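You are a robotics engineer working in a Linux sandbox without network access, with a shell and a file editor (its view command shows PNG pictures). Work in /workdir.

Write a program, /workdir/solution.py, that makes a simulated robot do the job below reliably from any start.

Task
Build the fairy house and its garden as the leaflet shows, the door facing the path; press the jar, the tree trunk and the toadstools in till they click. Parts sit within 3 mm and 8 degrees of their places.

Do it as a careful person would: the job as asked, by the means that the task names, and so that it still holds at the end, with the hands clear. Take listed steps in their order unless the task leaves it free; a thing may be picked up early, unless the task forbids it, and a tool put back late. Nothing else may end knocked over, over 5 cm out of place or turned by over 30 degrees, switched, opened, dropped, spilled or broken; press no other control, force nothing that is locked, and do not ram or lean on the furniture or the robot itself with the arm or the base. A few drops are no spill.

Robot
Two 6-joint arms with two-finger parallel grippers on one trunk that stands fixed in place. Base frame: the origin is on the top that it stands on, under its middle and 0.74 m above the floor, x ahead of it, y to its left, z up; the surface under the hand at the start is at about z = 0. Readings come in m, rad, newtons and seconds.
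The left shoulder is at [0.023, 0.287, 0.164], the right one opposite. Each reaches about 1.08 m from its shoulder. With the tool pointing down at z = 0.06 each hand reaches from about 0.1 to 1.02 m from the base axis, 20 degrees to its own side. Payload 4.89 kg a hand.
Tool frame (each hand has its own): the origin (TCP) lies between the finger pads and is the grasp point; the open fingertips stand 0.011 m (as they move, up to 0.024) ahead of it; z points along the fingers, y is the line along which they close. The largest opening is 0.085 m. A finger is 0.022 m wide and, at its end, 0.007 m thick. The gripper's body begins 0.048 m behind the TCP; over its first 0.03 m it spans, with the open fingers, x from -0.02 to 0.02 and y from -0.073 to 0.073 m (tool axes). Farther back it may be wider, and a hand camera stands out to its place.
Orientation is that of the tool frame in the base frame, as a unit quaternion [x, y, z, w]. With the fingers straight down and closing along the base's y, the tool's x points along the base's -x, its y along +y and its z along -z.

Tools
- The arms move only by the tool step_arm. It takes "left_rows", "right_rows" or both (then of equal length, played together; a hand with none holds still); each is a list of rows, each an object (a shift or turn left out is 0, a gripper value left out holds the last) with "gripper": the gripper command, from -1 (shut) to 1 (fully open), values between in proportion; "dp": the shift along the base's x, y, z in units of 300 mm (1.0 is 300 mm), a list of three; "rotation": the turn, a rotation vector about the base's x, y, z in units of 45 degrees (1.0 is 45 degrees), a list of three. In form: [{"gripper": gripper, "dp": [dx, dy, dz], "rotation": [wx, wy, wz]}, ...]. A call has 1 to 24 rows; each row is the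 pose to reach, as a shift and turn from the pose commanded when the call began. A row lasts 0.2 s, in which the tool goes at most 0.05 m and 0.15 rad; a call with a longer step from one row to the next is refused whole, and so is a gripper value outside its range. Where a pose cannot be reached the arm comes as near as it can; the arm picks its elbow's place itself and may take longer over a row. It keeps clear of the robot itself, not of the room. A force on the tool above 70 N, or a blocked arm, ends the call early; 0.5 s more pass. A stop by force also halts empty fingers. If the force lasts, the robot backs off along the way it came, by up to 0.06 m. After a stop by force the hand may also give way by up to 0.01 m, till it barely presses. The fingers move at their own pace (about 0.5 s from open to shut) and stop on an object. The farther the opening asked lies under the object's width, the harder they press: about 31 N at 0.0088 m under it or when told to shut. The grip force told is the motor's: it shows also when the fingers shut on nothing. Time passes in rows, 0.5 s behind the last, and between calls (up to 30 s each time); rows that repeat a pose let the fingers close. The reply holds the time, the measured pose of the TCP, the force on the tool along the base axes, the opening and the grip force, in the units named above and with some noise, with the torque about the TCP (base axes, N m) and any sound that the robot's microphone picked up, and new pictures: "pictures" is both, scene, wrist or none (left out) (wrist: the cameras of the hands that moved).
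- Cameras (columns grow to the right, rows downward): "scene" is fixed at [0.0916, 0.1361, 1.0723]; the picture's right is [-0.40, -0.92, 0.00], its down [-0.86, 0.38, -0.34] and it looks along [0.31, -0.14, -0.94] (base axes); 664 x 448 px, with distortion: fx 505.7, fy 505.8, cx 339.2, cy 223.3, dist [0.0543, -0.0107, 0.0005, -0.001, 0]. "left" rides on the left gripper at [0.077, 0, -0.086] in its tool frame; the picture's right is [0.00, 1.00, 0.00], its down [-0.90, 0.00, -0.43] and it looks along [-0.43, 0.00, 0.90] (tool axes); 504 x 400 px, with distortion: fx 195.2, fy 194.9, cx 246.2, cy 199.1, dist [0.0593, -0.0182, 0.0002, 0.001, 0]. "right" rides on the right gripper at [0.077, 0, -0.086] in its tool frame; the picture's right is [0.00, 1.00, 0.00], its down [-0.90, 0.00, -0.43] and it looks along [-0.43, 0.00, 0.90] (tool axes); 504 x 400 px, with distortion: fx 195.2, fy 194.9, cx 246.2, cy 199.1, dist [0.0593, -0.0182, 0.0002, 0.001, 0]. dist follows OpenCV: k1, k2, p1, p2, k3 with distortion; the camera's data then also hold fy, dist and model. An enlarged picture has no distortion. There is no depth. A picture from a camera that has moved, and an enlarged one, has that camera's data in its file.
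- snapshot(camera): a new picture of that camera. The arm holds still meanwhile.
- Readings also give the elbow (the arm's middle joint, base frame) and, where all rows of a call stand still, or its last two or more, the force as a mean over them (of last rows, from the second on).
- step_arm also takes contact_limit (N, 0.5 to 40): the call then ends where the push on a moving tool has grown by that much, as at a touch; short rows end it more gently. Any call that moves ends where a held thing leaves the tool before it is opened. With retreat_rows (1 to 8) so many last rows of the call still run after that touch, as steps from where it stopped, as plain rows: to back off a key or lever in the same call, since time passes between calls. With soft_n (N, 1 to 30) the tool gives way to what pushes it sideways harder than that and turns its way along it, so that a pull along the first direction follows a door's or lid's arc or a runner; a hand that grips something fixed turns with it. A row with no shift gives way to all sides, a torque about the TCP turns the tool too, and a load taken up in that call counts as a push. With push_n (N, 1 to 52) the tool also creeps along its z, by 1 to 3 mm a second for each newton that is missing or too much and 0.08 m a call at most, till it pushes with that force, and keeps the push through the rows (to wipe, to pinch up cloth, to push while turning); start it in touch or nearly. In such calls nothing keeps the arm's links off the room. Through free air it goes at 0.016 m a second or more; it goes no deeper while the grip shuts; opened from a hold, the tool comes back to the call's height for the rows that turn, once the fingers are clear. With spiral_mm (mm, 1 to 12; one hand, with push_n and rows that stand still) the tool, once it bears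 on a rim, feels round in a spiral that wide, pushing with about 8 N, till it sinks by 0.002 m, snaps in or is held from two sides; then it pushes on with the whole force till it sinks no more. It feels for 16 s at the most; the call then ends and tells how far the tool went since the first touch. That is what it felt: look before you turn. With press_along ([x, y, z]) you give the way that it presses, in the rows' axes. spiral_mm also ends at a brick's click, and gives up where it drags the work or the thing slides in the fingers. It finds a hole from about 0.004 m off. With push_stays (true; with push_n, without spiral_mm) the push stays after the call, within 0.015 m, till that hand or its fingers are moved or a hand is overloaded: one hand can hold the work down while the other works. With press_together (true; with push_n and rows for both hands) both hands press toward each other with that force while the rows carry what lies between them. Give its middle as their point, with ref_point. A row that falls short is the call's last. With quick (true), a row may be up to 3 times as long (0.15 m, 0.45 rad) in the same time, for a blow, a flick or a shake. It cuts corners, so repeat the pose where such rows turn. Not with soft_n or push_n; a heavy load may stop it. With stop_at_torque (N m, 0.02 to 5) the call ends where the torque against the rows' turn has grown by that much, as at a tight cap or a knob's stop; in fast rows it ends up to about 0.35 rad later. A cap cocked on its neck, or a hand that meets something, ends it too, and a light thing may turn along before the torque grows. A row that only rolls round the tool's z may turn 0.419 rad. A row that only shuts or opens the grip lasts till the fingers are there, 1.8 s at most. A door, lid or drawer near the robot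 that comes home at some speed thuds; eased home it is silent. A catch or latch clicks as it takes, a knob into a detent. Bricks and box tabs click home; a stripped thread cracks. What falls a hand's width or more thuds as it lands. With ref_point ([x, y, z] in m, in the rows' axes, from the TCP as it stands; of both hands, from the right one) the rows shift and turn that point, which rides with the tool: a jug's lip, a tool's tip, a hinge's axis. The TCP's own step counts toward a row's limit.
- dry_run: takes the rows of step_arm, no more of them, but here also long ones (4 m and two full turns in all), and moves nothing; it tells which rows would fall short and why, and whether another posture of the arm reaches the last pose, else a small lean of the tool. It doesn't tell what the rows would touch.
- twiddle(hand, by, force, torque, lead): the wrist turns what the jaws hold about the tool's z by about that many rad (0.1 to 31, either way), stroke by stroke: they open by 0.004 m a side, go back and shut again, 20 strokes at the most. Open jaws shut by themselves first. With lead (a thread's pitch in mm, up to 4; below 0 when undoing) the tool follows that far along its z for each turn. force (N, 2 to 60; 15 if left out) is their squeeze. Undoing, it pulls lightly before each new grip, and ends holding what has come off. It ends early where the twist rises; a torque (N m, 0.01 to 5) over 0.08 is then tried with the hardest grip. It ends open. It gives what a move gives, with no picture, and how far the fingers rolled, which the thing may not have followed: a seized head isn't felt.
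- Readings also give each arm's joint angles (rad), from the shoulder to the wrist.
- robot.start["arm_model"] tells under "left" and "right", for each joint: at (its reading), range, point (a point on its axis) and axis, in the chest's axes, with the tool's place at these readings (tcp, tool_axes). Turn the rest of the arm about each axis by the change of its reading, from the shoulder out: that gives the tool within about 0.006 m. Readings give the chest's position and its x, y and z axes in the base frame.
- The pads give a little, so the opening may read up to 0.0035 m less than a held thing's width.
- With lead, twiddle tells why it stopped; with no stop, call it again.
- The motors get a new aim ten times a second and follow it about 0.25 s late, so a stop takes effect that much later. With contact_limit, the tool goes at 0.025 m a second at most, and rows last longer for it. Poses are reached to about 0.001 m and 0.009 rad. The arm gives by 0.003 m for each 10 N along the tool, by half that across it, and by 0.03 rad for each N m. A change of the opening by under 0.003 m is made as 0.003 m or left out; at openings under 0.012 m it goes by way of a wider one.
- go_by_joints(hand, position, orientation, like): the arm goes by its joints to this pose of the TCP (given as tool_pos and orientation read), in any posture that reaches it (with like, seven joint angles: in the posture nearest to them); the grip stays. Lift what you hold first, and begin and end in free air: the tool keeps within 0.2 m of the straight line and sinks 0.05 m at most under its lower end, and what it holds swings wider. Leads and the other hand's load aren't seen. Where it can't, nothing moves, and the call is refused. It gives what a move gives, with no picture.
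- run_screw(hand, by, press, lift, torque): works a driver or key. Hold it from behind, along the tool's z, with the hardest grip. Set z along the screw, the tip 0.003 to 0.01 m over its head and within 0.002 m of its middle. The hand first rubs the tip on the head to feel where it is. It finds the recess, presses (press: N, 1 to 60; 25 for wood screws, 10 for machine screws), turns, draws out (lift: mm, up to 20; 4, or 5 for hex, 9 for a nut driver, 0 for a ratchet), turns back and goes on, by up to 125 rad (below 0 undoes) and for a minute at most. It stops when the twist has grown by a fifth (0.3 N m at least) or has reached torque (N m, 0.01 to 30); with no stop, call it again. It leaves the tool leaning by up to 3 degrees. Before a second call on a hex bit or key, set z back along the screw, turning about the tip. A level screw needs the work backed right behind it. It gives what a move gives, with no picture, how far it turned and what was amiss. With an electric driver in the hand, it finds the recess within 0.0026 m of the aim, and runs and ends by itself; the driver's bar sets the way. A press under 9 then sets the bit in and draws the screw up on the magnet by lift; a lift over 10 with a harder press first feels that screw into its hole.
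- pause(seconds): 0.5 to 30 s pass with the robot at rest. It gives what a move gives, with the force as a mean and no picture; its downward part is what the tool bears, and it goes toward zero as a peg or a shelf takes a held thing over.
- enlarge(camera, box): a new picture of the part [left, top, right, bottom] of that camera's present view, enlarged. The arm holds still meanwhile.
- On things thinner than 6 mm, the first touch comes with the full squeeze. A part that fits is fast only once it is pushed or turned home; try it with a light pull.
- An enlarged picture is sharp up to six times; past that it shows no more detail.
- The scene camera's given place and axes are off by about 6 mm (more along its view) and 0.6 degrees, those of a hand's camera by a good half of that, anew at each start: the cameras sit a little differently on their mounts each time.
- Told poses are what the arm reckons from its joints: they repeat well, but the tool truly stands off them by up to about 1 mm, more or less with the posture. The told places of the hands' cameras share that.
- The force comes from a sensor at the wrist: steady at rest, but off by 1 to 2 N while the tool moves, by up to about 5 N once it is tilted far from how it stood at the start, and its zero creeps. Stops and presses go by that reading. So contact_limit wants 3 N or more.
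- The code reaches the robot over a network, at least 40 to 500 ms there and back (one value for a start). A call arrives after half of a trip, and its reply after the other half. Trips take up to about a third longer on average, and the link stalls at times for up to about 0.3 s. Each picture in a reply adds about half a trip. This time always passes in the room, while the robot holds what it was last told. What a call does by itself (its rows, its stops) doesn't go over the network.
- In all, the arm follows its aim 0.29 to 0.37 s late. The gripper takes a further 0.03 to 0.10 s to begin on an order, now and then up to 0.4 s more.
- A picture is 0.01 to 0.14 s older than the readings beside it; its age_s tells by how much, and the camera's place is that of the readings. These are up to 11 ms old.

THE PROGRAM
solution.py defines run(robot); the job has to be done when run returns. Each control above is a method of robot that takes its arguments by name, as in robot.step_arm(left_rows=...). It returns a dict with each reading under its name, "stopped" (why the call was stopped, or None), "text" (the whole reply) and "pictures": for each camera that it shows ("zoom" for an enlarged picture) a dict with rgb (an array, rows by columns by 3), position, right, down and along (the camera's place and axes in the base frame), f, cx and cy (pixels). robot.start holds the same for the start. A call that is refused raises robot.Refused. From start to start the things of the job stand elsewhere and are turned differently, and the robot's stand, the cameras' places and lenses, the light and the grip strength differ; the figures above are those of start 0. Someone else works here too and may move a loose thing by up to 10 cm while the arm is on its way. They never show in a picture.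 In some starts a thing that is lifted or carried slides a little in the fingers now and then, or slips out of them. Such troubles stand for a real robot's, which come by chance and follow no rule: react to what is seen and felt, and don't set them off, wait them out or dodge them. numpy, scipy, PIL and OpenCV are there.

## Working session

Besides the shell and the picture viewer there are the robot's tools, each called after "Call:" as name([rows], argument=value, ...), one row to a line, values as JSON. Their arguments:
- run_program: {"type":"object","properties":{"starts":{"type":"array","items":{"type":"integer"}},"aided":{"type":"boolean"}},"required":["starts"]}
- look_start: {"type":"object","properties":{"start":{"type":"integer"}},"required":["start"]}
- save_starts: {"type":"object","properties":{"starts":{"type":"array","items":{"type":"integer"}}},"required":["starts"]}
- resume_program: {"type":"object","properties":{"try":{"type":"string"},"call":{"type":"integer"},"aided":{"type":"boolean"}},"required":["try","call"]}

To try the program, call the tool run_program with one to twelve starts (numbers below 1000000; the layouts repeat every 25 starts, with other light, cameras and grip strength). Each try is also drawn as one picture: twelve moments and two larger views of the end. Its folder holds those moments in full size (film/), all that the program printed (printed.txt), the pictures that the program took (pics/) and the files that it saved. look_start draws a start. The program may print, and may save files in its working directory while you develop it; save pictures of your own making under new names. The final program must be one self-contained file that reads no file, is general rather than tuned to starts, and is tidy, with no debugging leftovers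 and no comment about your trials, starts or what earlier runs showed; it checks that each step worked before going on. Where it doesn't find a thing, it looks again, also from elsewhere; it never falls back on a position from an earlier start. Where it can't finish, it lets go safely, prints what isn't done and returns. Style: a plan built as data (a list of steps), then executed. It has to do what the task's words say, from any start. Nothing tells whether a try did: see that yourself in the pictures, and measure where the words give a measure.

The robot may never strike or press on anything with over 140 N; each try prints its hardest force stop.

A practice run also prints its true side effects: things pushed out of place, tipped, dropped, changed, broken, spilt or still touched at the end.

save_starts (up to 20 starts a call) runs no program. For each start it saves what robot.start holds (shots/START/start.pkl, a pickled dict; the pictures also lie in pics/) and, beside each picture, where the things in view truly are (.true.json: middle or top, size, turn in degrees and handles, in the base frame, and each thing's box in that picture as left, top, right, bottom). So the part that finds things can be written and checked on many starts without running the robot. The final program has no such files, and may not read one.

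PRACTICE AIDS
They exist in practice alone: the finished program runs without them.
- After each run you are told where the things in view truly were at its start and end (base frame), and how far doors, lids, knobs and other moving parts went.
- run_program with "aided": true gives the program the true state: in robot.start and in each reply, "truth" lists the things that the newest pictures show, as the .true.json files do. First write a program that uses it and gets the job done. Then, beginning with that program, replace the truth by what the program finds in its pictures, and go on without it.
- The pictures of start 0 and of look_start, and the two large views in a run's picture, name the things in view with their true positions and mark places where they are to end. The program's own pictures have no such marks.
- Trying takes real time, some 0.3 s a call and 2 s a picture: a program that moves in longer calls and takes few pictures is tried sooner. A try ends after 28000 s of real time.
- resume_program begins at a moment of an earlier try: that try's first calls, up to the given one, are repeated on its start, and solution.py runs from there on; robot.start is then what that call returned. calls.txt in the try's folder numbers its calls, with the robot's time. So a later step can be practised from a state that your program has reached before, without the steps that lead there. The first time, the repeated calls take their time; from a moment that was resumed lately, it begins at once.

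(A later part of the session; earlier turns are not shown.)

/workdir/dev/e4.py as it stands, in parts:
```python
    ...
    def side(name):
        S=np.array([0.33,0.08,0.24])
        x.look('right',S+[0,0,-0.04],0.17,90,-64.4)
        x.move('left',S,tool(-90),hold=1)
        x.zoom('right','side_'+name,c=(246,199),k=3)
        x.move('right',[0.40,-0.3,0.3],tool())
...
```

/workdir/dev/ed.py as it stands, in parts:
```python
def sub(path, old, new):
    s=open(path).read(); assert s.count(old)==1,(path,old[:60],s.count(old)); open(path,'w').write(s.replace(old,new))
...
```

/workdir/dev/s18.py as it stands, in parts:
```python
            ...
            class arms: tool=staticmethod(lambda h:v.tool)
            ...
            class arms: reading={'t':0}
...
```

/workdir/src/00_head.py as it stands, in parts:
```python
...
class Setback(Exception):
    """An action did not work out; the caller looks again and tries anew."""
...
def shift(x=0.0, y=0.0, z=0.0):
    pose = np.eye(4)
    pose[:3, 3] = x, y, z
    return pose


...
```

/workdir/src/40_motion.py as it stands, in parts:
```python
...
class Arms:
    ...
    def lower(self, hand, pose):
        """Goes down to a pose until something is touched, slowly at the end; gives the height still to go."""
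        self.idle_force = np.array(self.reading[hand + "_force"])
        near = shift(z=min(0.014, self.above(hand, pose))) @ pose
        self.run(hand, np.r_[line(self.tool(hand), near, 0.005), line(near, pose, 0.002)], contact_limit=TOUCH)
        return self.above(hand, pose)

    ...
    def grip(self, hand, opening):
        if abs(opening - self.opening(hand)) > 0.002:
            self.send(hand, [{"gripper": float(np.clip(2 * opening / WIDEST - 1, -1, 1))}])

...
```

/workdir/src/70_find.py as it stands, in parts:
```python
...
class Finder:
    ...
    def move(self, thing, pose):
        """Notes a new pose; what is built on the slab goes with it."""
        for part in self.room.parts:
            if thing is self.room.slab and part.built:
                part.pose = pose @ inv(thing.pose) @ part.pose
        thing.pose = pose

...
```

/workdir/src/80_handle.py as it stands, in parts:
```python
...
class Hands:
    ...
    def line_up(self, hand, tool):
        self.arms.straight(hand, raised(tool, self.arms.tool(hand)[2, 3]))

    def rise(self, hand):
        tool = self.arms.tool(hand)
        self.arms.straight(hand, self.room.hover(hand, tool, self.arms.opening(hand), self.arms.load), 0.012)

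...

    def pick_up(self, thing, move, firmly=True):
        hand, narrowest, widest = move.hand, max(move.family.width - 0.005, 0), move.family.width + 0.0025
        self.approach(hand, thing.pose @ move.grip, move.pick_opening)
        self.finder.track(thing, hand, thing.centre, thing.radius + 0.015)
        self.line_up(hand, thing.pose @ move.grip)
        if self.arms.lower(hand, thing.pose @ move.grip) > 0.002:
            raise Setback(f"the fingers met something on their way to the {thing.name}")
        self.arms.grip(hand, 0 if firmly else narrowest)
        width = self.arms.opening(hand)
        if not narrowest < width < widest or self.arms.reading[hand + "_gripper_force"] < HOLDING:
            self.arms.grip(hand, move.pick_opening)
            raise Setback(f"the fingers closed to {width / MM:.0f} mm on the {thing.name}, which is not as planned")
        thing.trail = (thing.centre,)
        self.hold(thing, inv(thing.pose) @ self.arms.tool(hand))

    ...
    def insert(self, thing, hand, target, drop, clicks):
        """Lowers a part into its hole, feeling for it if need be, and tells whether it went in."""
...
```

```bash
cd /workdir; grep -v hunch runs/027_start88/log.txt | awk '/BUILT yellow/{f=1} f{print} /BUILT front red/{f=0}' | cut -c1-175 | grep -v check_slab | head -40; for r in 65 90; do echo; grep -v hunch runs/027_start$r/log.txt | awk '/BUILT bird/{f=1} f{print} /BUILT roof/{f=0}' | cut -c1-165 | head -16; done
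```

```text
 298.4 BUILT yellow toadstool [0.4, -0.0, 0.3] 0.0 cpu 93
 303.5 examine front red toadstool pic 47 0.70 [438.1, -52.1, 10.5] tilt 72 dir 150 yaw -118 True | err [1.1, -0.1, 0.5] true tilt 73 yaw 12.0
 303.5 PLAN front red toadstool #172 right cost 8.6 w 22 open 30/36 lean 34/34 to [240.0, 53.8, 10.1] tilt 72 dir 90 yaw -178 
 316.5 track front red toadstool pic 48 sup 0.93 moved [-0.6, 1.4, 0.0] | err [0.5, 1.3, 0.5] true tilt 73 yaw 12.0
 321.0    #177 {'contact_limit': 4.5} [426.2, -34.0, 38.2] [-1.0, -2.0, 0.9] 0.0304  in row 13 (right hand): touch; the commanded pose now lies on the row's line, as far along
 321.0   lower short 3.0
 321.0   ! pick_up the fingers met something on their way to the front red toadstool
 321.0   ! transfer the fingers met something on their way to the front red toadstool
 354.6 examine front red toadstool pic 56 0.71 [437.7, -52.2, 10.3] tilt 72 dir 150 yaw -119 True | err [0.7, -0.2, 0.3] true tilt 73 yaw 12.0
 354.6 PLAN front red toadstool #197 right cost 8.8 w 22 open 30/36 lean 34/34 to [240.0, 54.3, 10.0] tilt 72 dir 90 yaw -179 
 372.7 track front red toadstool pic 57 sup 0.94 moved [0.1, 1.4, 0.0] | err [0.7, 1.2, 0.3] true tilt 73 yaw 12.0
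 376.8    #203 {'contact_limit': 4.5} [426.1, -33.4, 41.3] [-0.9, -1.9, 1.4] 0.0304  in row 11 (right hand): touch; the commanded pose now lies on the row's line, as far along
 376.8   lower short 6.5
 376.8   ! pick_up the fingers met something on their way to the front red toadstool
 376.8   ! transfer the fingers met something on their way to the front red toadstool
 414.5 examine front red toadstool pic 65 0.65 [437.8, -51.6, 9.9] tilt 72 dir 150 yaw -119 True | err [0.8, 0.4, -0.1] true tilt 73 yaw 12.0
 414.5 PLAN front red toadstool #223 right cost 8.9 w 22 open 30/36 lean 34/34 to [240.0, 54.4, 9.9] tilt 72 dir 90 yaw -179 
 425.8 track front red toadstool pic 66 sup 0.89 moved [-0.1, 0.9, 0.0] | err [0.6, 1.3, -0.1] true tilt 73 yaw 12.0
 430.1    #228 {'contact_limit': 4.5} [426.2, -34.2, 38.6] [-0.6, -2.7, 1.3] 0.0304  in row 12 (right hand): touch; the commanded pose now lies on the row's line, as far along
 430.1   lower short 4.2
 430.1   ! pick_up the fingers met something on their way to the front red toadstool
 430.1   ! transfer the fingers met something on their way to the front red toadstool
 465.4 examine front red toadstool pic 74 0.72 [437.7, -52.0, 10.6] tilt 72 dir 150 yaw -119 True | err [0.7, -0.0, 0.6] true tilt 73 yaw 12.0
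 465.4 PLAN front red toadstool #248 right cost 9.5 w 22 open 30/36 lean 34/34 to [240.0, 54.2, 9.9] tilt 72 dir 90 yaw -179 
 480.2 track front red toadstool pic 75 sup 0.95 moved [-0.3, 1.5, 0.0] | err [0.5, 1.4, 0.6] true tilt 73 yaw 12.0
 484.6    #254 {'contact_limit': 4.5} [426.6, -33.9, 39.0] [-0.4, -2.0, 1.2] 0.03  in row 12 (right hand): touch; the commanded pose now lies on the row's line, as far along a
 484.6   lower short 3.9
 484.6   ! pick_up the fingers met something on their way to the front red toadstool
 484.6   ! transfer the fingers met something on their way to the front red toadstool
 523.3 examine front red toadstool pic 83 0.68 [438.5, -51.8, 10.0] tilt 72 dir 150 yaw -118 True | err [1.5, 0.2, 0.0] true tilt 73 yaw 12.0
 523.3 PLAN front red toadstool #274 right cost 9.1 w 22 open 30/36 lean 34/34 to [240.0, 54.2, 10.0] tilt 72 dir 90 yaw -178 
 534.8 track front red toadstool pic 84 sup 0.92 moved [-1.1, 1.2, 0.0] | err [0.4, 1.4, 0.0] true tilt 73 yaw 12.0
 539.2    #279 {'contact_limit': 4.5} [425.5, -34.3, 38.2] [0.3, -1.9, 1.3] 0.0304  in row 12 (right hand): touch; the commanded pose now lies on the row's line, as far along 
 539.2   lower short 3.6
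 539.2   ! pick_up the fingers met something on their way to the front red toadstool
 539.2   ! transfer the fingers met something on their way to the front red toadstool
 573.2 examine front red toadstool pic 92 0.67 [437.8, -52.3, 10.4] tilt 73 dir 150 yaw -120 True | err [0.8, -0.3, 0.4] true tilt 73 yaw 12.0
 573.2 PLAN front red toadstool #299 right cost 9.5 w 22 open 32/36 lean 34/34 to [240.0, 54.2, 9.8] tilt 73 dir 90 yaw -180 
 590.8 track front red toadstool pic 93 sup 0.87 moved [-0.2, 1.8, 0.0] | err [0.6, 1.4, 0.4] true tilt 73 yaw 12.0
 595.4   lower short -0.3

 847.5 BUILT bird [-0.8, 1.1, 0.5] 0.1 cpu 159
 857.1 examine roof pic 112 0.65 [326.2, 311.8, 43.3] tilt 0 dir 143 yaw 2 True | err [-0.8, -0.2, 0.3] true tilt 0 yaw 90.0
 857.1 PLAN roof #457 left cost 0.2 w 21 open 35/35 lean 0/0 to [324.2, 0.4, 117.0] tilt 0 dir -60 yaw -45 SEAT
 865.9 track roof pic 113 sup 0.86 moved [0.2, 0.2, -0.0] | err [-0.6, 0.0, 0.3] true tilt 0 yaw 90.0
 870.5   lower short 0.7
 871.7   holding 20.7 40 N
 873.1    #464 {} [326.1, 312.3, 97.6] [-0.5, -0.5, -0.1] 0.0  in row 3 (left hand): the held thing left the tool; the commanded pose is now the measured o []
 873.1   ! transfer stopped in row 3 (left hand): the held thing left the tool; the commanded pose is now the measured one
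 890.5 check_slab sup 0.90 [294.3, 0.4, 16.0] tilt 0 dir -51 yaw -90 | err [-0.7, 0.4, -0.0] true tilt 0 yaw -90.0
 904.7 examine roof pic 121 0.63 [326.3, 312.6, 42.4] tilt 0 dir -161 yaw 0 True | err [-0.7, -0.4, -0.6] true tilt 0 yaw 88.0
 904.7 PLAN roof #483 left cost 0.2 w 21 open 35/35 lean 0/0 to [324.3, 0.4, 117.0] tilt 0 dir -51 yaw -45 SEAT
 911.5 track roof pic 122 sup 0.84 moved [0.4, -0.3, 0.1] | err [-0.4, -0.7, -0.6] true tilt 0 yaw 88.0
 916.2   lower short 0.2
 917.4   holding 20.7 40 N
 925.1 in_hand roof pic 123 sup 0.74 foot moved [-0.1, 1.0, 1.4] rot 1 belief | err [-0.5, -0.4, -0.5]  seen | err [-0.5, 0.2, 1.0] true tilt 0 yaw 42.0
 925.1 track jar pic 124 sup 0.82 moved [-0.0, 0.0, 0.0] | err [-0.8, 0.9, -0.7] true tilt 0 yaw -89.0

 792.1 BUILT bird [0.8, 1.1, 0.5] 0.2 cpu 144
 803.7 examine roof pic 94 0.63 [327.0, 313.0, 43.1] tilt 0 dir -147 yaw -1 True | err [0.0, 1.0, 0.1] true tilt 0 yaw 90.0
 803.7 PLAN roof #383 left cost 0.2 w 21 open 35/35 lean 0/0 to [324.5, -0.1, 117.0] tilt 0 dir 69 yaw -45 SEAT
 811.6 track roof pic 95 sup 0.89 moved [0.7, -0.1, 0.0] | err [0.7, 0.9, 0.1] true tilt 0 yaw 90.0
 817.3   lower short 0.1
 818.7   holding 20.7 38 N
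 820.6    #390 {} [328.0, 313.1, 97.1] [0.4, 0.7, -1.4] 0.0  in row 3 (left hand): the held thing left the tool; the commanded pose is now the measured o []
 820.6   ! transfer stopped in row 3 (left hand): the held thing left the tool; the commanded pose is now the measured one
 840.8 check_slab sup 0.93 [295.4, 0.9, 16.0] tilt 0 dir -3 yaw -90 | err [0.4, 0.9, 0.0] true tilt 0 yaw -90.0
 859.6 examine roof pic 103 0.64 [327.5, 313.8, 42.6] tilt 0 dir 24 yaw 146 True | err [0.5, 0.8, -0.4] true tilt 0 yaw 90.0
 859.6 PLAN roof #409 left cost 0.2 w 21 open 35/35 lean 0/0 to [325.4, 0.9, 117.0] tilt 0 dir -3 yaw 90 SEAT
 866.3 track roof pic 104 sup 0.88 moved [0.2, -0.0, 0.1] | err [0.6, 0.7, -0.3] true tilt 0 yaw 90.0
 871.9   lower short -0.3
 873.3   holding 20.5 38 N
 882.0 in_hand roof pic 105 sup 0.74 foot moved [-0.0, 1.1, 0.7] rot 1 belief | err [0.2, -0.7, -0.7]  seen | err [0.3, -0.1, -0.0] true tilt 0 yaw 30.0
 882.0 track jar pic 106 sup 0.25 moved [0.0, 0.0, 0.0] | err [0.1, 1.1, 1.1] true tilt 0 yaw -91.0
```

```bash
cd /workdir; python3 - <<'E'
import sys; sys.path.insert(0,'dev')
from ed import *
sub('src/80_handle.py','''    def pick_up(self, thing, move, firmly=True):''','''    def straddle(self, thing, move):
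        """Lowers the open fingers round a part; if they meet something, it is taken to lie a little to one side."""
        pose, closing_line = thing.pose, (thing.pose @ move.grip)[:3, 1]
        for aside in (0, 0.0015, -0.0015):
            tool = shift(*aside * closing_line) @ pose @ move.grip
            self.line_up(move.hand, tool)
            if self.arms.lower(move.hand, tool) < 0.002:
                thing.pose = tool @ inv(move.grip)
                return
            self.rise(move.hand)
        raise Setback(f"the fingers met something on their way to the {thing.name}")

    def pick_up(self, thing, move, firmly=True):''')
sub('src/80_handle.py','''        self.line_up(hand, thing.pose @ move.grip)
        if self.arms.lower(hand, thing.pose @ move.grip) > 0.002:
            raise Setback(f"the fingers met something on their way to the {thing.name}")
        self.arms.grip(hand, 0 if''','''        self.straddle(thing, move)
        self.arms.grip(hand, 0 if''')
E
./build.sh dev/rec.py; awk 'length>120' src/*.py; cd dev; python3 s40.py 027 | cut -c1-220; cd ..; grep -h -E "pop|leant|thud|crack" runs/027*/log.txt | cut -c1-170; grep -c SPIRAL /dev/null; for r in runs/027*; do echo $r $(grep -c push_n $r/log.txt) $(grep -c ' PLAN ' $r/log.txt) $(grep -c ADJUST $r/log.txt) $(grep -c PRESS $r/log.txt) $(grep -c SHOVE $r/log.txt) $(grep inspect $r/log.txt); done
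```

```text
2118 solution.py
_start44 [0.35, 0.121, 0.016] 179.0 roof [-0.5, -1.0] t0; pot [-0.5, -1.0] t0; crown [-0.9, -0.5] t0; bird [-1.0, -0.5] t0 y0; fence [0.3, -1.1] t0; fence [-0.8, -0.8] t0; jar [-0.5, -0.0] t0 y1
_start54 [0.356, 0.038, 0.016] -95.0 roof [0.5, -0.8] t0; pot [0.5, -0.8] t0; bird [-0.2, 0.7] t0 y1; fence [-0.1, -1.4] t0; arch [0.9, -0.2] t0; jar [0.4, 0.1] t0 y0; toadstool [-0.4, 1.0] t1
_start55 [0.427, 0.097, 0.016] -92.0 bird [0.0, 0.0] t0 y0; fence [0.5, 0.7] t0; jar [-0.0, 0.0] t0 y1
_start58 [0.395, 0.15, 0.016] -90.0 pot [-1.0, -0.0] t0; bird [0.0, 0.0] t0 y0; jar [0.0, -0.0] t0 y-2
_start61 [0.392, 0.04, 0.016] 179.0 bird [0.0, 1.5] t1 y1; jar [-0.5, -0.0] t0 y1; toadstool [-0.9, 0.4] t1
_start62 [0.4, 0.055, 0.016] -87.0 pot [-1.4, 0.1] t0; crown [0.8, 1.5] t0; bird [-0.2, 1.6] t0 y0; fence [0.2, 1.6] t0; jar [0.6, 0.0] t0 y0; trunk [0.7, 0.5] t0; toadstool [-0.2, 1.0] t1
_start64 [0.332, 0.059, 0.016] -91.0 roof [-0.5, 1.0] t0; pot [-0.5, 1.0] t0; crown [0.0, 1.5] t0; bird [-1.0, 1.5] t0 y0; fence [-0.8, 0.7] t0; fence [-0.8, 1.1] t0; jar [-0.5, -0.0] t0 y0; trunk [0.0, 1.5] t0; toadstoo
_start65 [0.295, 0.0, 0.016] -90.0 roof [-1.0, 0.0] t0; pot [-1.0, 0.0] t0; crown [-1.0, 0.0] t0; bird [-1.0, 0.0] t0 y0; jar [0.0, 0.0] t0 y1
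_start70 [0.345, 0.05, 0.016] -90.0 roof [0.0, -1.0] t0; pot [0.0, -1.0] t0; crown [1.0, 0.0] t1; bird [1.0, 0.0] t1 y1; jar [0.0, 0.0] t0 y1
_start87 [0.4, 0.055, 0.016] -87.0 crown [1.7, 0.5] t1; bird [1.8, 0.5] t1 y-1; fence [-0.5, -0.8] t0; fence [-0.6, 0.7] t0; jar [0.6, 0.0] t0 y-1; trunk [0.7, 0.5] t1; toadstool [0.8, -1.1] t0; toadstool [-0.1, -1.1] t1
_start88 [0.448, 0.099, 0.016] 89.0 roof [0.5, 1.0] t0; pot [0.5, 1.0] t0; bird [0.0, 0.5] t0 y-1; jar [0.5, 0.0] t0 y-1
_start90 [0.295, 0.0, 0.016] -90.0 pot [-1.0, 0.0] t0; bird [0.0, 0.0] t0 y0; jar [0.0, 0.0] t0 y-1
0
runs/027_start44 0 18 1 0 0 1221.5 inspect []
runs/027_start54 0 17 0 0 0 877.1 inspect []
runs/027_start55 0 16 0 0 0 989.8 inspect []
runs/027_start58 0 23 0 0 0 1256.4 inspect []
runs/027_start61 1 17 1 0 0 1142.5 inspect []
runs/027_start62 0 18 0 0 0 1040.8 inspect []
runs/027_start64 0 22 0 0 0 1247.2 inspect []
runs/027_start65 2 23 1 0 0 1318.1 inspect []
runs/027_start70 0 16 0 1 0 841.7 inspect []
runs/027_start87 0 17 0 0 0 910.8 inspect []
runs/027_start88 1 25 0 0 0 1281.3 inspect ['right side fence']
runs/027_start90 2 21 0 0 0 1318.8 inspect []
```

Call:
run_program(starts=[75,51,102,53,56,57,59,60,66,67,68,96], aided=true)

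```text
start 75: the program ran to its end; ended at 962 s after 521 calls; force stops 0; side effects: none; picture: runs/028_start75/film.png
truly, at the start (base frame, m): garden slab middle [0.428, 0.013, 0.016], turned -91.0 degrees; small electric candle middle [0.326, 0.21, 0.037], turned -3.0 degrees; spotted roof middle [0.414, 0.331, 0.043], turned 96.0 degrees; chimney pot middle [0.263, 0.373, 0.022], turned 119.0 degrees; tree crown middle [0.301, 0.331, 0.037], turned 96.0 degrees; little bird middle [0.337, 0.281, 0.024], turned -84.0 degrees; picket fence middle [0.262, -0.221, 0.029], turned -91.0 degrees; picket fence middle [0.26, -0.315, 0.029], turned -91.0 degrees; picket fence middle [0.317, -0.223, 0.029], turned -91.0 degrees; picket fence middle [0.315, -0.316, 0.029], turned -91.0 degrees; garden arch middle [0.436, -0.272, 0.042], turned -91.0 degrees; cottage jar middle [0.444, 0.233, 0.047], turned 136.0 degrees; tree trunk middle [0.378, 0.21, 0.043], turned 96.0 degrees; toadstool middle [0.307, -0.152, 0.01], turned 124.0 degrees; toadstool middle [0.504, -0.231, 0.01], turned -46.0 degrees; toadstool middle [0.374, -0.333, 0.028], turned 89.0 degrees
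truly, at the end (base frame, m): garden slab middle [0.428, 0.013, 0.016], turned -91.0 degrees; small electric candle middle [0.458, 0.013, 0.047], turned -23.0 degrees; spotted roof middle [0.458, 0.013, 0.117], turned 51.0 degrees; chimney pot middle [0.458, 0.013, 0.146], turned 77.0 degrees; tree crown middle [0.484, 0.098, 0.081], turned 60.0 degrees; little bird middle [0.485, 0.098, 0.106], turned -90.0 degrees; picket fence middle [0.36, -0.058, 0.033], turned -91.0 degrees; picket fence middle [0.413, -0.094, 0.033], turned -1.0 degrees; picket fence middle [0.416, 0.12, 0.033], turned -1.0 degrees; picket fence middle [0.361, 0.086, 0.033], turned -91.0 degrees; garden arch middle [0.36, 0.014, 0.046], turned -91.0 degrees; cottage jar middle [0.458, 0.013, 0.061], turned -91.0 degrees; tree trunk middle [0.484, 0.098, 0.047], turned 92.0 degrees; toadstool middle [0.481, -0.066, 0.032], turned -172.0 degrees; toadstool middle [0.406, -0.045, 0.032], turned -44.0 degrees; toadstool middle [0.407, 0.071, 0.032], turned 154.0 degrees
The fairy house and its garden are built.
134 pictures, t 961.7 cpu 189

start 51: the program ran to its end; ended at 1067 s after 571 calls; force stops 0; side effects: none; picture: runs/028_start51/film.png
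truly, at the start (base frame, m): garden slab middle [0.297, 0.136, 0.016], turned -5.0 degrees; small electric candle middle [0.193, 0.345, 0.037], turned 86.0 degrees; spotted roof middle [0.338, 0.441, 0.043], turned 86.0 degrees; chimney pot middle [0.177, 0.401, 0.022], turned 86.0 degrees; tree crown middle [0.227, 0.461, 0.037], turned 86.0 degrees; little bird middle [0.254, 0.405, 0.024], turned -94.0 degrees; picket fence middle [0.175, -0.068, 0.029], turned -90.0 degrees; picket fence middle [0.175, -0.162, 0.029], turned -90.0 degrees; picket fence middle [0.23, -0.068, 0.029], turned -90.0 degrees; picket fence middle [0.23, -0.162, 0.029], turned -90.0 degrees; garden arch middle [0.35, -0.115, 0.042], turned -90.0 degrees; cottage jar middle [0.344, 0.348, 0.057], turned -59.0 degrees; tree trunk middle [0.282, 0.328, 0.043], turned 86.0 degrees; toadstool middle [0.459, -0.111, 0.01], turned 15.0 degrees; toadstool middle [0.29, -0.115, 0.028], turned 90.0 degrees; toadstool middle [0.267, -0.281, 0.01], turned -44.0 degrees
truly, at the end (base frame, m): garden slab middle [0.297, 0.136, 0.016], turned -5.0 degrees; small electric candle middle [0.3, 0.166, 0.047], turned 60.0 degrees; spotted roof middle [0.299, 0.166, 0.117], turned 27.0 degrees; chimney pot middle [0.299, 0.166, 0.146], turned 139.0 degrees; tree crown middle [0.216, 0.197, 0.081], turned 53.0 degrees; little bird middle [0.217, 0.199, 0.106], turned -5.0 degrees; picket fence middle [0.22, 0.075, 0.033], turned 175.0 degrees; picket fence middle [0.363, 0.063, 0.033], turned 175.0 degrees; picket fence middle [0.402, 0.114, 0.033], turned -94.0 degrees; picket fence middle [0.189, 0.131, 0.033], turned -94.0 degrees; garden arch middle [0.291, 0.069, 0.046], turned -4.0 degrees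; cottage jar middle [0.299, 0.166, 0.061], turned -4.0 degrees; tree trunk middle [0.216, 0.197, 0.047], turned 47.0 degrees; toadstool middle [0.379, 0.183, 0.032], turned -69.0 degrees; toadstool middle [0.353, 0.109, 0.032], turned 115.0 degrees; toadstool middle [0.237, 0.119, 0.032], turned -58.0 degrees
The fairy house and its garden are built.
143 pictures, t 1066.5 cpu 189

start 102: the program ran to its end; ended at 1323 s after 760 calls; force stops 0; side effects: none; picture: runs/028_start102/film.png
truly, at the start (base frame, m): garden slab middle [0.345, 0.0, 0.016], turned -90.0 degrees; small electric candle middle [0.266, 0.201, 0.037], turned 90.0 degrees; spotted roof middle [0.377, 0.312, 0.043], turned 90.0 degrees; chimney pot middle [0.22, 0.26, 0.022], turned 90.0 degrees; tree crown middle [0.265, 0.323, 0.037], turned 90.0 degrees; little bird middle [0.184, 0.451, 0.008], turned -130.0 degrees; picket fence middle [0.225, -0.218, 0.029], turned -90.0 degrees; picket fence middle [0.225, -0.312, 0.029], turned -90.0 degrees; picket fence middle [0.28, -0.218, 0.029], turned -90.0 degrees; picket fence middle [0.28, -0.312, 0.029], turned -90.0 degrees; garden arch middle [0.4, -0.265, 0.042], turned -90.0 degrees; cottage jar middle [0.458, 0.117, 0.039], turned -76.0 degrees; tree trunk middle [0.33, 0.195, 0.043], turned 90.0 degrees; toadstool middle [0.34, -0.203, 0.028], turned 90.0 degrees; toadstool middle [0.4, -0.144, 0.01], turned 132.0 degrees; toadstool middle [0.323, -0.405, 0.01], turned -144.0 degrees
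truly, at the end (base frame, m): garden slab middle [0.345, 0.0, 0.016], turned -90.0 degrees; small electric candle middle [0.375, 0.0, 0.047], turned 71.0 degrees; spotted roof middle [0.377, 0.312, 0.043], turned 90.0 degrees; chimney pot middle [0.22, 0.26, 0.022], turned 90.0 degrees; tree crown middle [0.352, 0.107, 0.043], turned 75.0 degrees; picket fence middle [0.225, -0.218, 0.029], turned -90.0 degrees; picket fence middle [0.225, -0.312, 0.029], turned -90.0 degrees; picket fence middle [0.28, -0.218, 0.029], turned -90.0 degrees; picket fence middle [0.28, -0.312, 0.029], turned -90.0 degrees; garden arch middle [0.4, -0.265, 0.042], turned -90.0 degrees; cottage jar middle [0.375, 0.001, 0.061], turned -89.0 degrees; tree trunk middle [0.494, 0.062, 0.007], turned -30.0 degrees; toadstool middle [0.323, -0.058, 0.032], turned 105.0 degrees; toadstool middle [0.398, -0.077, 0.032], turned -177.0 degrees; toadstool middle [0.323, 0.058, 0.032], turned -130.0 degrees; yellow t-shirt middle [0.532, 0.57, 0.027], its own corners (two of the hem, then the upper outer ends) [[0.453, 0.566, 0.001], [0.526, 0.57, 0.001], [0.582, 0.471, 0.001], [0.478, 0.647, 0.001]], the middle of its top edge [0.617, 0.546, 0.005], 21% lying open
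tree crown: the tree trunk is not where it was; trying again
tree crown: the tree crown has slid in the fingers; trying again
tree crown: the tree trunk is not where it was; trying again
tree crown: the tree trunk is not where it was; trying again
tree crown: the tree trunk is not where it was; trying again
tree crown: the tree trunk is not where it was; trying again
tree crown: the tree trunk is not where it was; trying again
tree crown: the tree trunk is not where it was; trying again
tree crown: the fingers closed to 38 mm on the tree crown, which is not as planned; trying again
tree crown: the fingers closed to 38 mm on the tree crown, which is not as planned; trying again
tree crown: the tree trunk is not where it was; trying again
Stopped: the tree crown could not be put in its place. Not done: tree crown, bird, roof, chimney pot, left side fence, left front fence, right front fence, right side fence, arch
201 pictures, t 1323.0 cpu 193

start 53: the program ran to its end; ended at 1123 s after 634 calls; force stops 0; side effects: none; picture: runs/028_start53/film.png
truly, at the start (base frame, m): garden slab middle [0.395, 0.1, 0.016], turned -90.0 degrees; small electric candle middle [0.333, 0.294, 0.037], turned -156.0 degrees; spotted roof middle [0.424, 0.42, 0.043], turned 93.0 degrees; chimney pot middle [0.271, 0.36, 0.022], turned 93.0 degrees; tree crown middle [0.312, 0.425, 0.037], turned 93.0 degrees; little bird middle [0.346, 0.374, 0.024], turned -87.0 degrees; picket fence middle [0.27, -0.118, 0.029], turned -93.0 degrees; picket fence middle [0.264, -0.212, 0.029], turned -93.0 degrees; picket fence middle [0.325, -0.122, 0.029], turned -93.0 degrees; picket fence middle [0.319, -0.215, 0.029], turned -93.0 degrees; garden arch middle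 [0.442, -0.175, 0.042], turned -93.0 degrees; cottage jar middle [0.517, 0.275, 0.028], turned -40.0 degrees; tree trunk middle [0.384, 0.301, 0.043], turned 93.0 degrees; toadstool middle [0.316, -0.054, 0.017], turned 136.0 degrees; toadstool middle [0.506, -0.128, 0.01], turned 33.0 degrees; toadstool middle [0.509, -0.212, 0.01], turned -83.0 degrees
truly, at the end (base frame, m): garden slab middle [0.395, 0.1, 0.016], turned -90.0 degrees; small electric candle middle [0.425, 0.1, 0.047], turned -177.0 degrees; spotted roof middle [0.426, 0.101, 0.117], turned 45.0 degrees; chimney pot middle [0.426, 0.101, 0.146], turned 64.0 degrees; tree crown middle [0.45, 0.186, 0.081], turned 42.0 degrees; little bird middle [0.451, 0.185, 0.106], turned -90.0 degrees; picket fence middle [0.381, -0.007, 0.033], turned 180.0 degrees; picket fence middle [0.327, 0.028, 0.033], turned -90.0 degrees; picket fence middle [0.381, 0.207, 0.033], turned 0.0 degrees; picket fence middle [0.327, 0.172, 0.033], turned -90.0 degrees; garden arch middle [0.327, 0.1, 0.046], turned -90.0 degrees; cottage jar middle [0.425, 0.1, 0.061], turned -94.0 degrees; tree trunk middle [0.449, 0.186, 0.047], turned 80.0 degrees; toadstool middle [0.448, 0.022, 0.032], turned -157.0 degrees; toadstool middle [0.373, 0.042, 0.032], turned 91.0 degrees; toadstool middle [0.373, 0.158, 0.032], turned 1.0 degrees
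front red toadstool: the fingers closed to 38 mm on the front red toadstool, which is not as planned; trying again
The fairy house and its garden are built.
160 pictures, t 1122.5 cpu 216

start 56: the program ran to its end; ended at 1336 s after 681 calls; force stops 0; side effects: none; picture: runs/028_start56/film.png
truly, at the start (base frame, m): garden slab middle [0.393, 0.175, 0.016], turned -91.0 degrees; small electric candle middle [0.322, 0.42, 0.037], turned 158.0 degrees; spotted roof middle [0.419, 0.476, 0.043], turned 90.0 degrees; chimney pot middle [0.262, 0.424, 0.022], turned 90.0 degrees; tree crown middle [0.307, 0.487, 0.037], turned 90.0 degrees; little bird middle [0.498, 0.448, 0.017], turned 25.0 degrees; picket fence middle [0.275, -0.068, 0.029], turned -90.0 degrees; picket fence middle [0.275, -0.162, 0.029], turned -90.0 degrees; picket fence middle [0.33, -0.068, 0.029], turned -90.0 degrees; picket fence middle [0.33, -0.162, 0.029], turned -90.0 degrees; garden arch middle [0.45, -0.115, 0.042], turned -90.0 degrees; cottage jar middle [0.452, 0.377, 0.047], turned 33.0 degrees; tree trunk middle [0.372, 0.359, 0.043], turned 90.0 degrees; toadstool middle [0.385, 0.029, 0.021], turned 90.0 degrees; toadstool middle [0.3, -0.251, 0.01], turned -147.0 degrees; toadstool middle [0.512, -0.109, 0.01], turned 45.0 degrees
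truly, at the end (base frame, m): garden slab middle [0.393, 0.175, 0.016], turned -91.0 degrees; small electric candle middle [0.423, 0.175, 0.047], turned 109.0 degrees; spotted roof middle [0.423, 0.174, 0.117], turned 41.0 degrees; chimney pot middle [0.424, 0.174, 0.146], turned 79.0 degrees; tree crown middle [0.449, 0.259, 0.081], turned 36.0 degrees; little bird middle [0.45, 0.259, 0.106], turned -91.0 degrees; picket fence middle [0.377, 0.068, 0.033], turned 178.0 degrees; picket fence middle [0.324, 0.105, 0.033], turned -92.0 degrees; picket fence middle [0.327, 0.249, 0.033], turned -91.0 degrees; picket fence middle [0.382, 0.282, 0.033], turned -2.0 degrees; garden arch middle [0.325, 0.176, 0.046], turned -91.0 degrees; cottage jar middle [0.423, 0.174, 0.061], turned -91.0 degrees; tree trunk middle [0.449, 0.259, 0.047], turned 74.0 degrees; toadstool middle [0.444, 0.096, 0.032], turned 0.0 degrees; toadstool middle [0.37, 0.118, 0.032], turned -113.0 degrees; toadstool middle [0.373, 0.233, 0.032], turned 50.0 degrees
The fairy house and its garden are built.
161 pictures, t 1336.0 cpu 247

start 57: the program ran to its end; ended at 944 s after 547 calls; force stops 0; side effects: none; picture: runs/028_start57/film.png
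truly, at the start (base frame, m): garden slab middle [0.417, 0.137, 0.016], turned 95.0 degrees; small electric candle middle [0.25, 0.332, 0.037], turned -44.0 degrees; spotted roof middle [0.413, 0.445, 0.043], turned 92.0 degrees; chimney pot middle [0.33, 0.528, 0.015], turned -25.0 degrees; tree crown middle [0.301, 0.452, 0.037], turned 92.0 degrees; little bird middle [0.334, 0.4, 0.024], turned -88.0 degrees; picket fence middle [0.275, -0.068, 0.029], turned -90.0 degrees; picket fence middle [0.275, -0.162, 0.029], turned -90.0 degrees; picket fence middle [0.33, -0.068, 0.029], turned -90.0 degrees; picket fence middle [0.33, -0.162, 0.029], turned -90.0 degrees; garden arch middle [0.45, -0.115, 0.042], turned -90.0 degrees; cottage jar middle [0.446, 0.34, 0.047], turned 27.0 degrees; tree trunk middle [0.37, 0.326, 0.043], turned 92.0 degrees; toadstool middle [0.5, -0.178, 0.016], turned -12.0 degrees; toadstool middle [0.531, -0.087, 0.01], turned -77.0 degrees; toadstool middle [0.427, -0.267, 0.01], turned 31.0 degrees
truly, at the end (base frame, m): garden slab middle [0.417, 0.137, 0.016], turned 95.0 degrees; spotted roof middle [0.386, 0.135, 0.117], turned 49.0 degrees; chimney pot middle [0.386, 0.135, 0.146], turned -99.0 degrees; tree crown middle [0.371, 0.046, 0.081], turned 33.0 degrees; little bird middle [0.37, 0.046, 0.106], turned 96.0 degrees; picket fence middle [0.42, 0.244, 0.033], turned -174.0 degrees; picket fence middle [0.477, 0.214, 0.033], turned -85.0 degrees; picket fence middle [0.491, 0.071, 0.033], turned -85.0 degrees; picket fence middle [0.441, 0.031, 0.033], turned -175.0 degrees; garden arch middle [0.485, 0.143, 0.046], turned -84.0 degrees; cottage jar middle [0.387, 0.134, 0.061], turned 95.0 degrees; tree trunk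 middle [0.371, 0.046, 0.047], turned 38.0 degrees; toadstool middle [0.357, 0.209, 0.032], turned -152.0 degrees; toadstool middle [0.433, 0.196, 0.032], turned -63.0 degrees; toadstool middle [0.444, 0.081, 0.032], turned 96.0 degrees; house board middle [0.353, 0.396, 0.009], turned -88.0 degrees
The fairy house and its garden are built.
138 pictures, t 944.4 cpu 213

start 59: the program ran to its end; ended at 1051 s after 586 calls; force stops 0; side effects: none; picture: runs/028_start59/film.png
truly, at the start (base frame, m): garden slab middle [0.365, -0.058, 0.016], turned -85.0 degrees; small electric candle middle [0.243, 0.191, 0.037], turned 87.0 degrees; spotted roof middle [0.377, 0.262, 0.043], turned 90.0 degrees; chimney pot middle [0.23, 0.089, 0.008], turned -18.0 degrees; tree crown middle [0.265, 0.273, 0.037], turned 90.0 degrees; little bird middle [0.256, 0.325, 0.017], turned 139.0 degrees; picket fence middle [0.225, -0.268, 0.029], turned -90.0 degrees; picket fence middle [0.225, -0.362, 0.029], turned -90.0 degrees; picket fence middle [0.28, -0.268, 0.029], turned -90.0 degrees; picket fence middle [0.28, -0.362, 0.029], turned -90.0 degrees; garden arch middle [0.4, -0.315, 0.042], turned -90.0 degrees; cottage jar middle [0.485, 0.17, 0.029], turned -2.0 degrees; tree trunk middle [0.33, 0.145, 0.043], turned 90.0 degrees; toadstool middle [0.54, -0.332, 0.01], turned 49.0 degrees; toadstool middle [0.34, -0.315, 0.028], turned 90.0 degrees; toadstool middle [0.452, -0.347, 0.01], turned -72.0 degrees
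truly, at the end (base frame, m): garden slab middle [0.365, -0.058, 0.016], turned -85.0 degrees; spotted roof middle [0.394, -0.055, 0.117], turned 50.0 degrees; chimney pot middle [0.394, -0.055, 0.146], turned -24.0 degrees; tree crown middle [0.412, 0.032, 0.081], turned 64.0 degrees; little bird middle [0.414, 0.033, 0.106], turned -85.0 degrees; picket fence middle [0.292, 0.008, 0.033], turned -86.0 degrees; picket fence middle [0.359, -0.166, 0.033], turned -175.0 degrees; picket fence middle [0.303, -0.135, 0.033], turned -86.0 degrees; picket fence middle [0.343, 0.047, 0.033], turned 5.0 degrees; garden arch middle [0.297, -0.064, 0.046], turned -85.0 degrees; cottage jar middle [0.395, -0.056, 0.061], turned -84.0 degrees; tree trunk middle [0.412, 0.032, 0.047], turned 83.0 degrees; toadstool middle [0.424, -0.132, 0.032], turned -169.0 degrees; toadstool middle [0.348, -0.118, 0.032], turned 118.0 degrees; toadstool middle [0.338, -0.002, 0.032], turned -141.0 degrees; yellow t-shirt middle [0.533, 0.52, 0.032], its own corners (two of the hem, then the upper outer ends) [[0.454, 0.515, 0.001], [0.526, 0.523, 0.001], [0.582, 0.421, 0.001], [0.478, 0.597, 0.001]], the middle of its top edge [0.617, 0.496, 0.005], 21% lying open
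The fairy house and its garden are built.
153 pictures, t 1051.2 cpu 228

start 60: the program ran to its end; ended at 1256 s after 637 calls; force stops 0; side effects: none; picture: runs/028_start60/film.png
truly, at the start (base frame, m): garden slab middle [0.345, -0.05, 0.016], turned -90.0 degrees; small electric candle middle [0.21, 0.148, 0.037], turned 58.0 degrees; spotted roof middle [0.377, 0.262, 0.043], turned 90.0 degrees; chimney pot middle [0.285, 0.327, 0.015], turned 162.0 degrees; tree crown middle [0.265, 0.273, 0.037], turned 90.0 degrees; little bird middle [0.295, 0.103, 0.017], turned 113.0 degrees; picket fence middle [0.225, -0.268, 0.029], turned -90.0 degrees; picket fence middle [0.225, -0.362, 0.029], turned -90.0 degrees; picket fence middle [0.28, -0.268, 0.029], turned -90.0 degrees; picket fence middle [0.28, -0.362, 0.029], turned -90.0 degrees; garden arch middle [0.4, -0.315, 0.042], turned -90.0 degrees; cottage jar middle [0.402, 0.117, 0.047], turned -40.0 degrees; tree trunk middle [0.33, 0.145, 0.043], turned 90.0 degrees; toadstool middle [0.289, -0.435, 0.01], turned 35.0 degrees; toadstool middle [0.327, -0.199, 0.016], turned 85.0 degrees; toadstool middle [0.485, -0.372, 0.01], turned -27.0 degrees
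truly, at the end (base frame, m): garden slab middle [0.345, -0.05, 0.016], turned -90.0 degrees; spotted roof middle [0.375, -0.049, 0.117], turned 48.0 degrees; chimney pot middle [0.376, -0.049, 0.146], turned 119.0 degrees; tree crown middle [0.399, 0.036, 0.081], turned 59.0 degrees; little bird middle [0.4, 0.036, 0.106], turned -90.0 degrees; picket fence middle [0.277, -0.122, 0.033], turned -90.0 degrees; picket fence middle [0.331, -0.157, 0.033], turned -180.0 degrees; picket fence middle [0.277, 0.022, 0.033], turned -90.0 degrees; picket fence middle [0.331, 0.057, 0.033], turned 0.0 degrees; garden arch middle [0.277, -0.05, 0.046], turned -90.0 degrees; cottage jar middle [0.375, -0.05, 0.061], turned -93.0 degrees; tree trunk middle [0.399, 0.036, 0.047], turned 88.0 degrees; toadstool middle [0.323, -0.108, 0.032], turned -28.0 degrees; toadstool middle [0.398, -0.128, 0.032], turned -120.0 degrees; toadstool middle [0.323, 0.008, 0.032], turned 79.0 degrees; yellow t-shirt middle [0.533, 0.52, 0.032], its own corners (two of the hem, then the upper outer ends) [[0.454, 0.515, 0.001], [0.526, 0.523, 0.001], [0.582, 0.421, 0.001], [0.478, 0.597, 0.001]], the middle of its top edge [0.617, 0.496, 0.005], 21% lying open
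back red toadstool: the back red toadstool has slid in the fingers; trying again
bird: stopped in row 3 (left hand): the held thing left the tool; the commanded pose is now the measured one; trying again
The fairy house and its garden are built.
165 pictures, t 1256.2 cpu 227

start 66: the program ran to its end; ended at 18 s after 9 calls; force stops 0; side effects: none; picture: runs/028_start66/film.png
truly, at the start (base frame, m): garden slab middle [0.276, 0.004, 0.016], turned -92.0 degrees; small electric candle middle [0.185, 0.182, 0.037], turned 161.0 degrees; spotted roof middle [0.327, 0.312, 0.043], turned 90.0 degrees; chimney pot middle [0.318, 0.154, 0.015], turned -32.0 degrees; tree crown middle [0.215, 0.323, 0.037], turned 90.0 degrees; little bird middle [0.229, 0.374, 0.017], turned -156.0 degrees; picket fence middle [0.175, -0.218, 0.029], turned -90.0 degrees; picket fence middle [0.175, -0.312, 0.029], turned -90.0 degrees; picket fence middle [0.23, -0.218, 0.029], turned -90.0 degrees; picket fence middle [0.23, -0.312, 0.029], turned -90.0 degrees; garden arch middle [0.35, -0.265, 0.042], turned -90.0 degrees; cottage jar middle [0.429, 0.22, 0.029], turned -7.0 degrees; tree trunk middle [0.28, 0.195, 0.043], turned 90.0 degrees; toadstool middle [0.52, -0.313, 0.01], turned 40.0 degrees; toadstool middle [0.4, -0.256, 0.016], turned -5.0 degrees; toadstool middle [0.269, -0.144, 0.01], turned 133.0 degrees
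truly, at the end (base frame, m): garden slab middle [0.276, 0.004, 0.016], turned -92.0 degrees; small electric candle middle [0.185, 0.182, 0.037], turned 161.0 degrees; spotted roof middle [0.327, 0.312, 0.043], turned 90.0 degrees; chimney pot middle [0.318, 0.154, 0.015], turned -32.0 degrees; tree crown middle [0.215, 0.323, 0.037], turned 90.0 degrees; little bird middle [0.229, 0.374, 0.017], turned -156.0 degrees; picket fence middle [0.175, -0.218, 0.029], turned -90.0 degrees; picket fence middle [0.175, -0.312, 0.029], turned -90.0 degrees; picket fence middle [0.23, -0.218, 0.029], turned -90.0 degrees; picket fence middle [0.23, -0.312, 0.029], turned -90.0 degrees; garden arch middle [0.35, -0.265, 0.042], turned -90.0 degrees; cottage jar middle [0.365, 0.222, 0.047], turned -169.0 degrees; tree trunk middle [0.28, 0.195, 0.043], turned 89.0 degrees; toadstool middle [0.52, -0.313, 0.01], turned 40.0 degrees; toadstool middle [0.4, -0.256, 0.016], turned -5.0 degrees; toadstool middle [0.269, -0.144, 0.01], turned 133.0 degrees
Stopped: there is no free way for the arm. Not done: candle, jar, yellow toadstool, front red toadstool, back red toadstool, tree trunk, tree crown, bird, roof, chimney pot, left side fence, left front fence, right front fence, right side fence, arch
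2 pictures, t 17.2 cpu 7

start 67: the program ran to its end; ended at 998 s after 585 calls; force stops 0; side effects: none; picture: runs/028_start67/film.png
truly, at the start (base frame, m): garden slab middle [0.363, 0.052, 0.016], turned -79.0 degrees; small electric candle middle [0.24, 0.255, 0.037], turned 90.0 degrees; spotted roof middle [0.377, 0.362, 0.043], turned 90.0 degrees; chimney pot middle [0.22, 0.31, 0.022], turned 90.0 degrees; tree crown middle [0.265, 0.373, 0.037], turned 90.0 degrees; little bird middle [0.296, 0.32, 0.024], turned -90.0 degrees; picket fence middle [0.22, -0.162, 0.029], turned -91.0 degrees; picket fence middle [0.218, -0.256, 0.029], turned -91.0 degrees; picket fence middle [0.275, -0.163, 0.029], turned -91.0 degrees; picket fence middle [0.273, -0.257, 0.029], turned -91.0 degrees; garden arch middle [0.394, -0.212, 0.042], turned -91.0 degrees; cottage jar middle [0.39, 0.27, 0.057], turned -55.0 degrees; tree trunk middle [0.33, 0.245, 0.043], turned 90.0 degrees; toadstool middle [0.315, -0.33, 0.01], turned 60.0 degrees; toadstool middle [0.334, -0.211, 0.028], turned 89.0 degrees; toadstool middle [0.429, -0.322, 0.01], turned -101.0 degrees
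truly, at the end (base frame, m): garden slab middle [0.363, 0.052, 0.016], turned -79.0 degrees; spotted roof middle [0.392, 0.058, 0.117], turned 39.0 degrees; chimney pot middle [0.392, 0.058, 0.146], turned 71.0 degrees; tree crown middle [0.4, 0.146, 0.081], turned 67.0 degrees; little bird middle [0.401, 0.146, 0.106], turned -79.0 degrees; picket fence middle [0.369, -0.056, 0.033], turned -169.0 degrees; picket fence middle [0.282, 0.11, 0.033], turned -79.0 degrees; picket fence middle [0.309, -0.032, 0.033], turned -79.0 degrees; picket fence middle [0.329, 0.154, 0.033], turned 10.0 degrees; garden arch middle [0.296, 0.039, 0.046], turned -79.0 degrees; cottage jar middle [0.392, 0.057, 0.061], turned -80.0 degrees; tree trunk middle [0.4, 0.146, 0.047], turned 74.0 degrees; toadstool middle [0.429, -0.015, 0.032], turned 167.0 degrees; toadstool middle [0.352, -0.009, 0.032], turned 116.0 degrees; toadstool middle [0.331, 0.105, 0.032], turned -126.0 degrees; fairy house leaflet middle [0.607, 0.09, 0.133], turned -89.0 degrees
The fairy house and its garden are built.
150 pictures, t 997.9 cpu 202

start 68: the program ran to its end; ended at 1369 s after 702 calls; force stops 0; side effects: none; picture: runs/028_start68/film.png
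truly, at the start (base frame, m): garden slab middle [0.328, -0.046, 0.016], turned -89.0 degrees; small electric candle middle [0.237, 0.152, 0.037], turned 91.0 degrees; spotted roof middle [0.373, 0.261, 0.043], turned 91.0 degrees; chimney pot middle [0.227, 0.338, 0.008], turned 167.0 degrees; tree crown middle [0.261, 0.27, 0.037], turned 91.0 degrees; little bird middle [0.292, 0.218, 0.024], turned -89.0 degrees; picket fence middle [0.225, -0.268, 0.029], turned -90.0 degrees; picket fence middle [0.225, -0.362, 0.029], turned -90.0 degrees; picket fence middle [0.28, -0.268, 0.029], turned -90.0 degrees; picket fence middle [0.28, -0.362, 0.029], turned -90.0 degrees; garden arch middle [0.4, -0.315, 0.042], turned -90.0 degrees; cottage jar middle [0.421, 0.163, 0.047], turned 154.0 degrees; tree trunk middle [0.327, 0.143, 0.043], turned 91.0 degrees; toadstool middle [0.349, -0.201, 0.01], turned -138.0 degrees; toadstool middle [0.34, -0.315, 0.028], turned 90.0 degrees; toadstool middle [0.295, -0.425, 0.01], turned 149.0 degrees
truly, at the end (base frame, m): garden slab middle [0.328, -0.046, 0.016], turned -89.0 degrees; spotted roof middle [0.359, -0.045, 0.117], turned 47.0 degrees; chimney pot middle [0.359, -0.045, 0.146], turned 121.0 degrees; tree crown middle [0.381, 0.04, 0.081], turned 95.0 degrees; little bird middle [0.383, 0.04, 0.106], turned -89.0 degrees; picket fence middle [0.316, -0.154, 0.033], turned 1.0 degrees; picket fence middle [0.262, -0.12, 0.033], turned -89.0 degrees; picket fence middle [0.259, 0.024, 0.033], turned -89.0 degrees; picket fence middle [0.312, 0.06, 0.033], turned 1.0 degrees; garden arch middle [0.26, -0.047, 0.046], turned -89.0 degrees; cottage jar middle [0.358, -0.046, 0.061], turned -89.0 degrees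; tree trunk middle [0.381, 0.04, 0.047], turned 79.0 degrees; toadstool middle [0.383, -0.123, 0.032], turned -97.0 degrees; toadstool middle [0.308, -0.105, 0.032], turned 123.0 degrees; toadstool middle [0.305, 0.011, 0.032], turned -162.0 degrees; yellow t-shirt middle [0.533, 0.519, 0.032], its own corners (two of the hem, then the upper outer ends) [[0.454, 0.515, 0.001], [0.526, 0.523, 0.001], [0.582, 0.421, 0.001], [0.478, 0.596, 0.001]], the middle of its top edge [0.617, 0.496, 0.005], 21% lying open
yellow toadstool: stopped in row 6 (right hand): the held thing left the tool; the commanded pose is now the measured one; trying again
tree crown: the tree crown is not where it was; trying again
The fairy house and its garden are built.
184 pictures, t 1368.8 cpu 327

start 96: the program ran to its end; ended at 1143 s after 637 calls; force stops 0; side effects: none; picture: runs/028_start96/film.png
truly, at the start (base frame, m): garden slab middle [0.4, 0.058, 0.016], turned -88.0 degrees; small electric candle middle [0.276, 0.216, 0.037], turned -89.0 degrees; spotted roof middle [0.426, 0.357, 0.043], turned 91.0 degrees; chimney pot middle [0.27, 0.302, 0.022], turned 91.0 degrees; tree crown middle [0.314, 0.366, 0.037], turned 91.0 degrees; little bird middle [0.366, 0.43, 0.009], turned -156.0 degrees; picket fence middle [0.263, -0.174, 0.029], turned -90.0 degrees; picket fence middle [0.263, -0.268, 0.029], turned -90.0 degrees; picket fence middle [0.318, -0.174, 0.029], turned -90.0 degrees; picket fence middle [0.318, -0.268, 0.029], turned -90.0 degrees; garden arch middle [0.438, -0.22, 0.042], turned -90.0 degrees; cottage jar middle [0.441, 0.266, 0.057], turned -54.0 degrees; tree trunk middle [0.382, 0.239, 0.043], turned 91.0 degrees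; toadstool middle [0.317, -0.103, 0.01], turned -94.0 degrees; toadstool middle [0.464, -0.108, 0.01], turned -118.0 degrees; toadstool middle [0.461, -0.335, 0.01], turned -131.0 degrees
truly, at the end (base frame, m): garden slab middle [0.401, 0.058, 0.016], turned -88.0 degrees; spotted roof middle [0.431, 0.06, 0.117], turned 46.0 degrees; chimney pot middle [0.431, 0.06, 0.146], turned 66.0 degrees; tree crown middle [0.451, 0.147, 0.081], turned 46.0 degrees; little bird middle [0.452, 0.147, 0.106], turned -88.0 degrees; picket fence middle [0.391, -0.05, 0.033], turned -178.0 degrees; picket fence middle [0.336, -0.017, 0.033], turned -88.0 degrees; picket fence middle [0.33, 0.127, 0.033], turned -88.0 degrees; picket fence middle [0.382, 0.164, 0.033], turned 2.0 degrees; garden arch middle [0.333, 0.055, 0.046], turned -88.0 degrees; cottage jar middle [0.431, 0.059, 0.061], turned -87.0 degrees; tree trunk middle [0.451, 0.146, 0.047], turned 96.0 degrees; toadstool middle [0.381, -0.001, 0.032], turned -46.0 degrees; toadstool middle [0.457, -0.018, 0.032], turned -139.0 degrees; toadstool middle [0.376, 0.115, 0.032], turned -134.0 degrees; yellow t-shirt middle [0.583, 0.619, 0.032], its own corners (two of the hem, then the upper outer ends) [[0.504, 0.615, 0.001], [0.576, 0.623, 0.001], [0.632, 0.521, 0.001], [0.528, 0.696, 0.001]], the middle of its top edge [0.667, 0.596, 0.005], 21% lying open
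bird: stopped in row 3 (left hand): the held thing left the tool; the commanded pose is now the measured one; trying again
The fairy house and its garden are built.
161 pictures, t 1142.6 cpu 243
```

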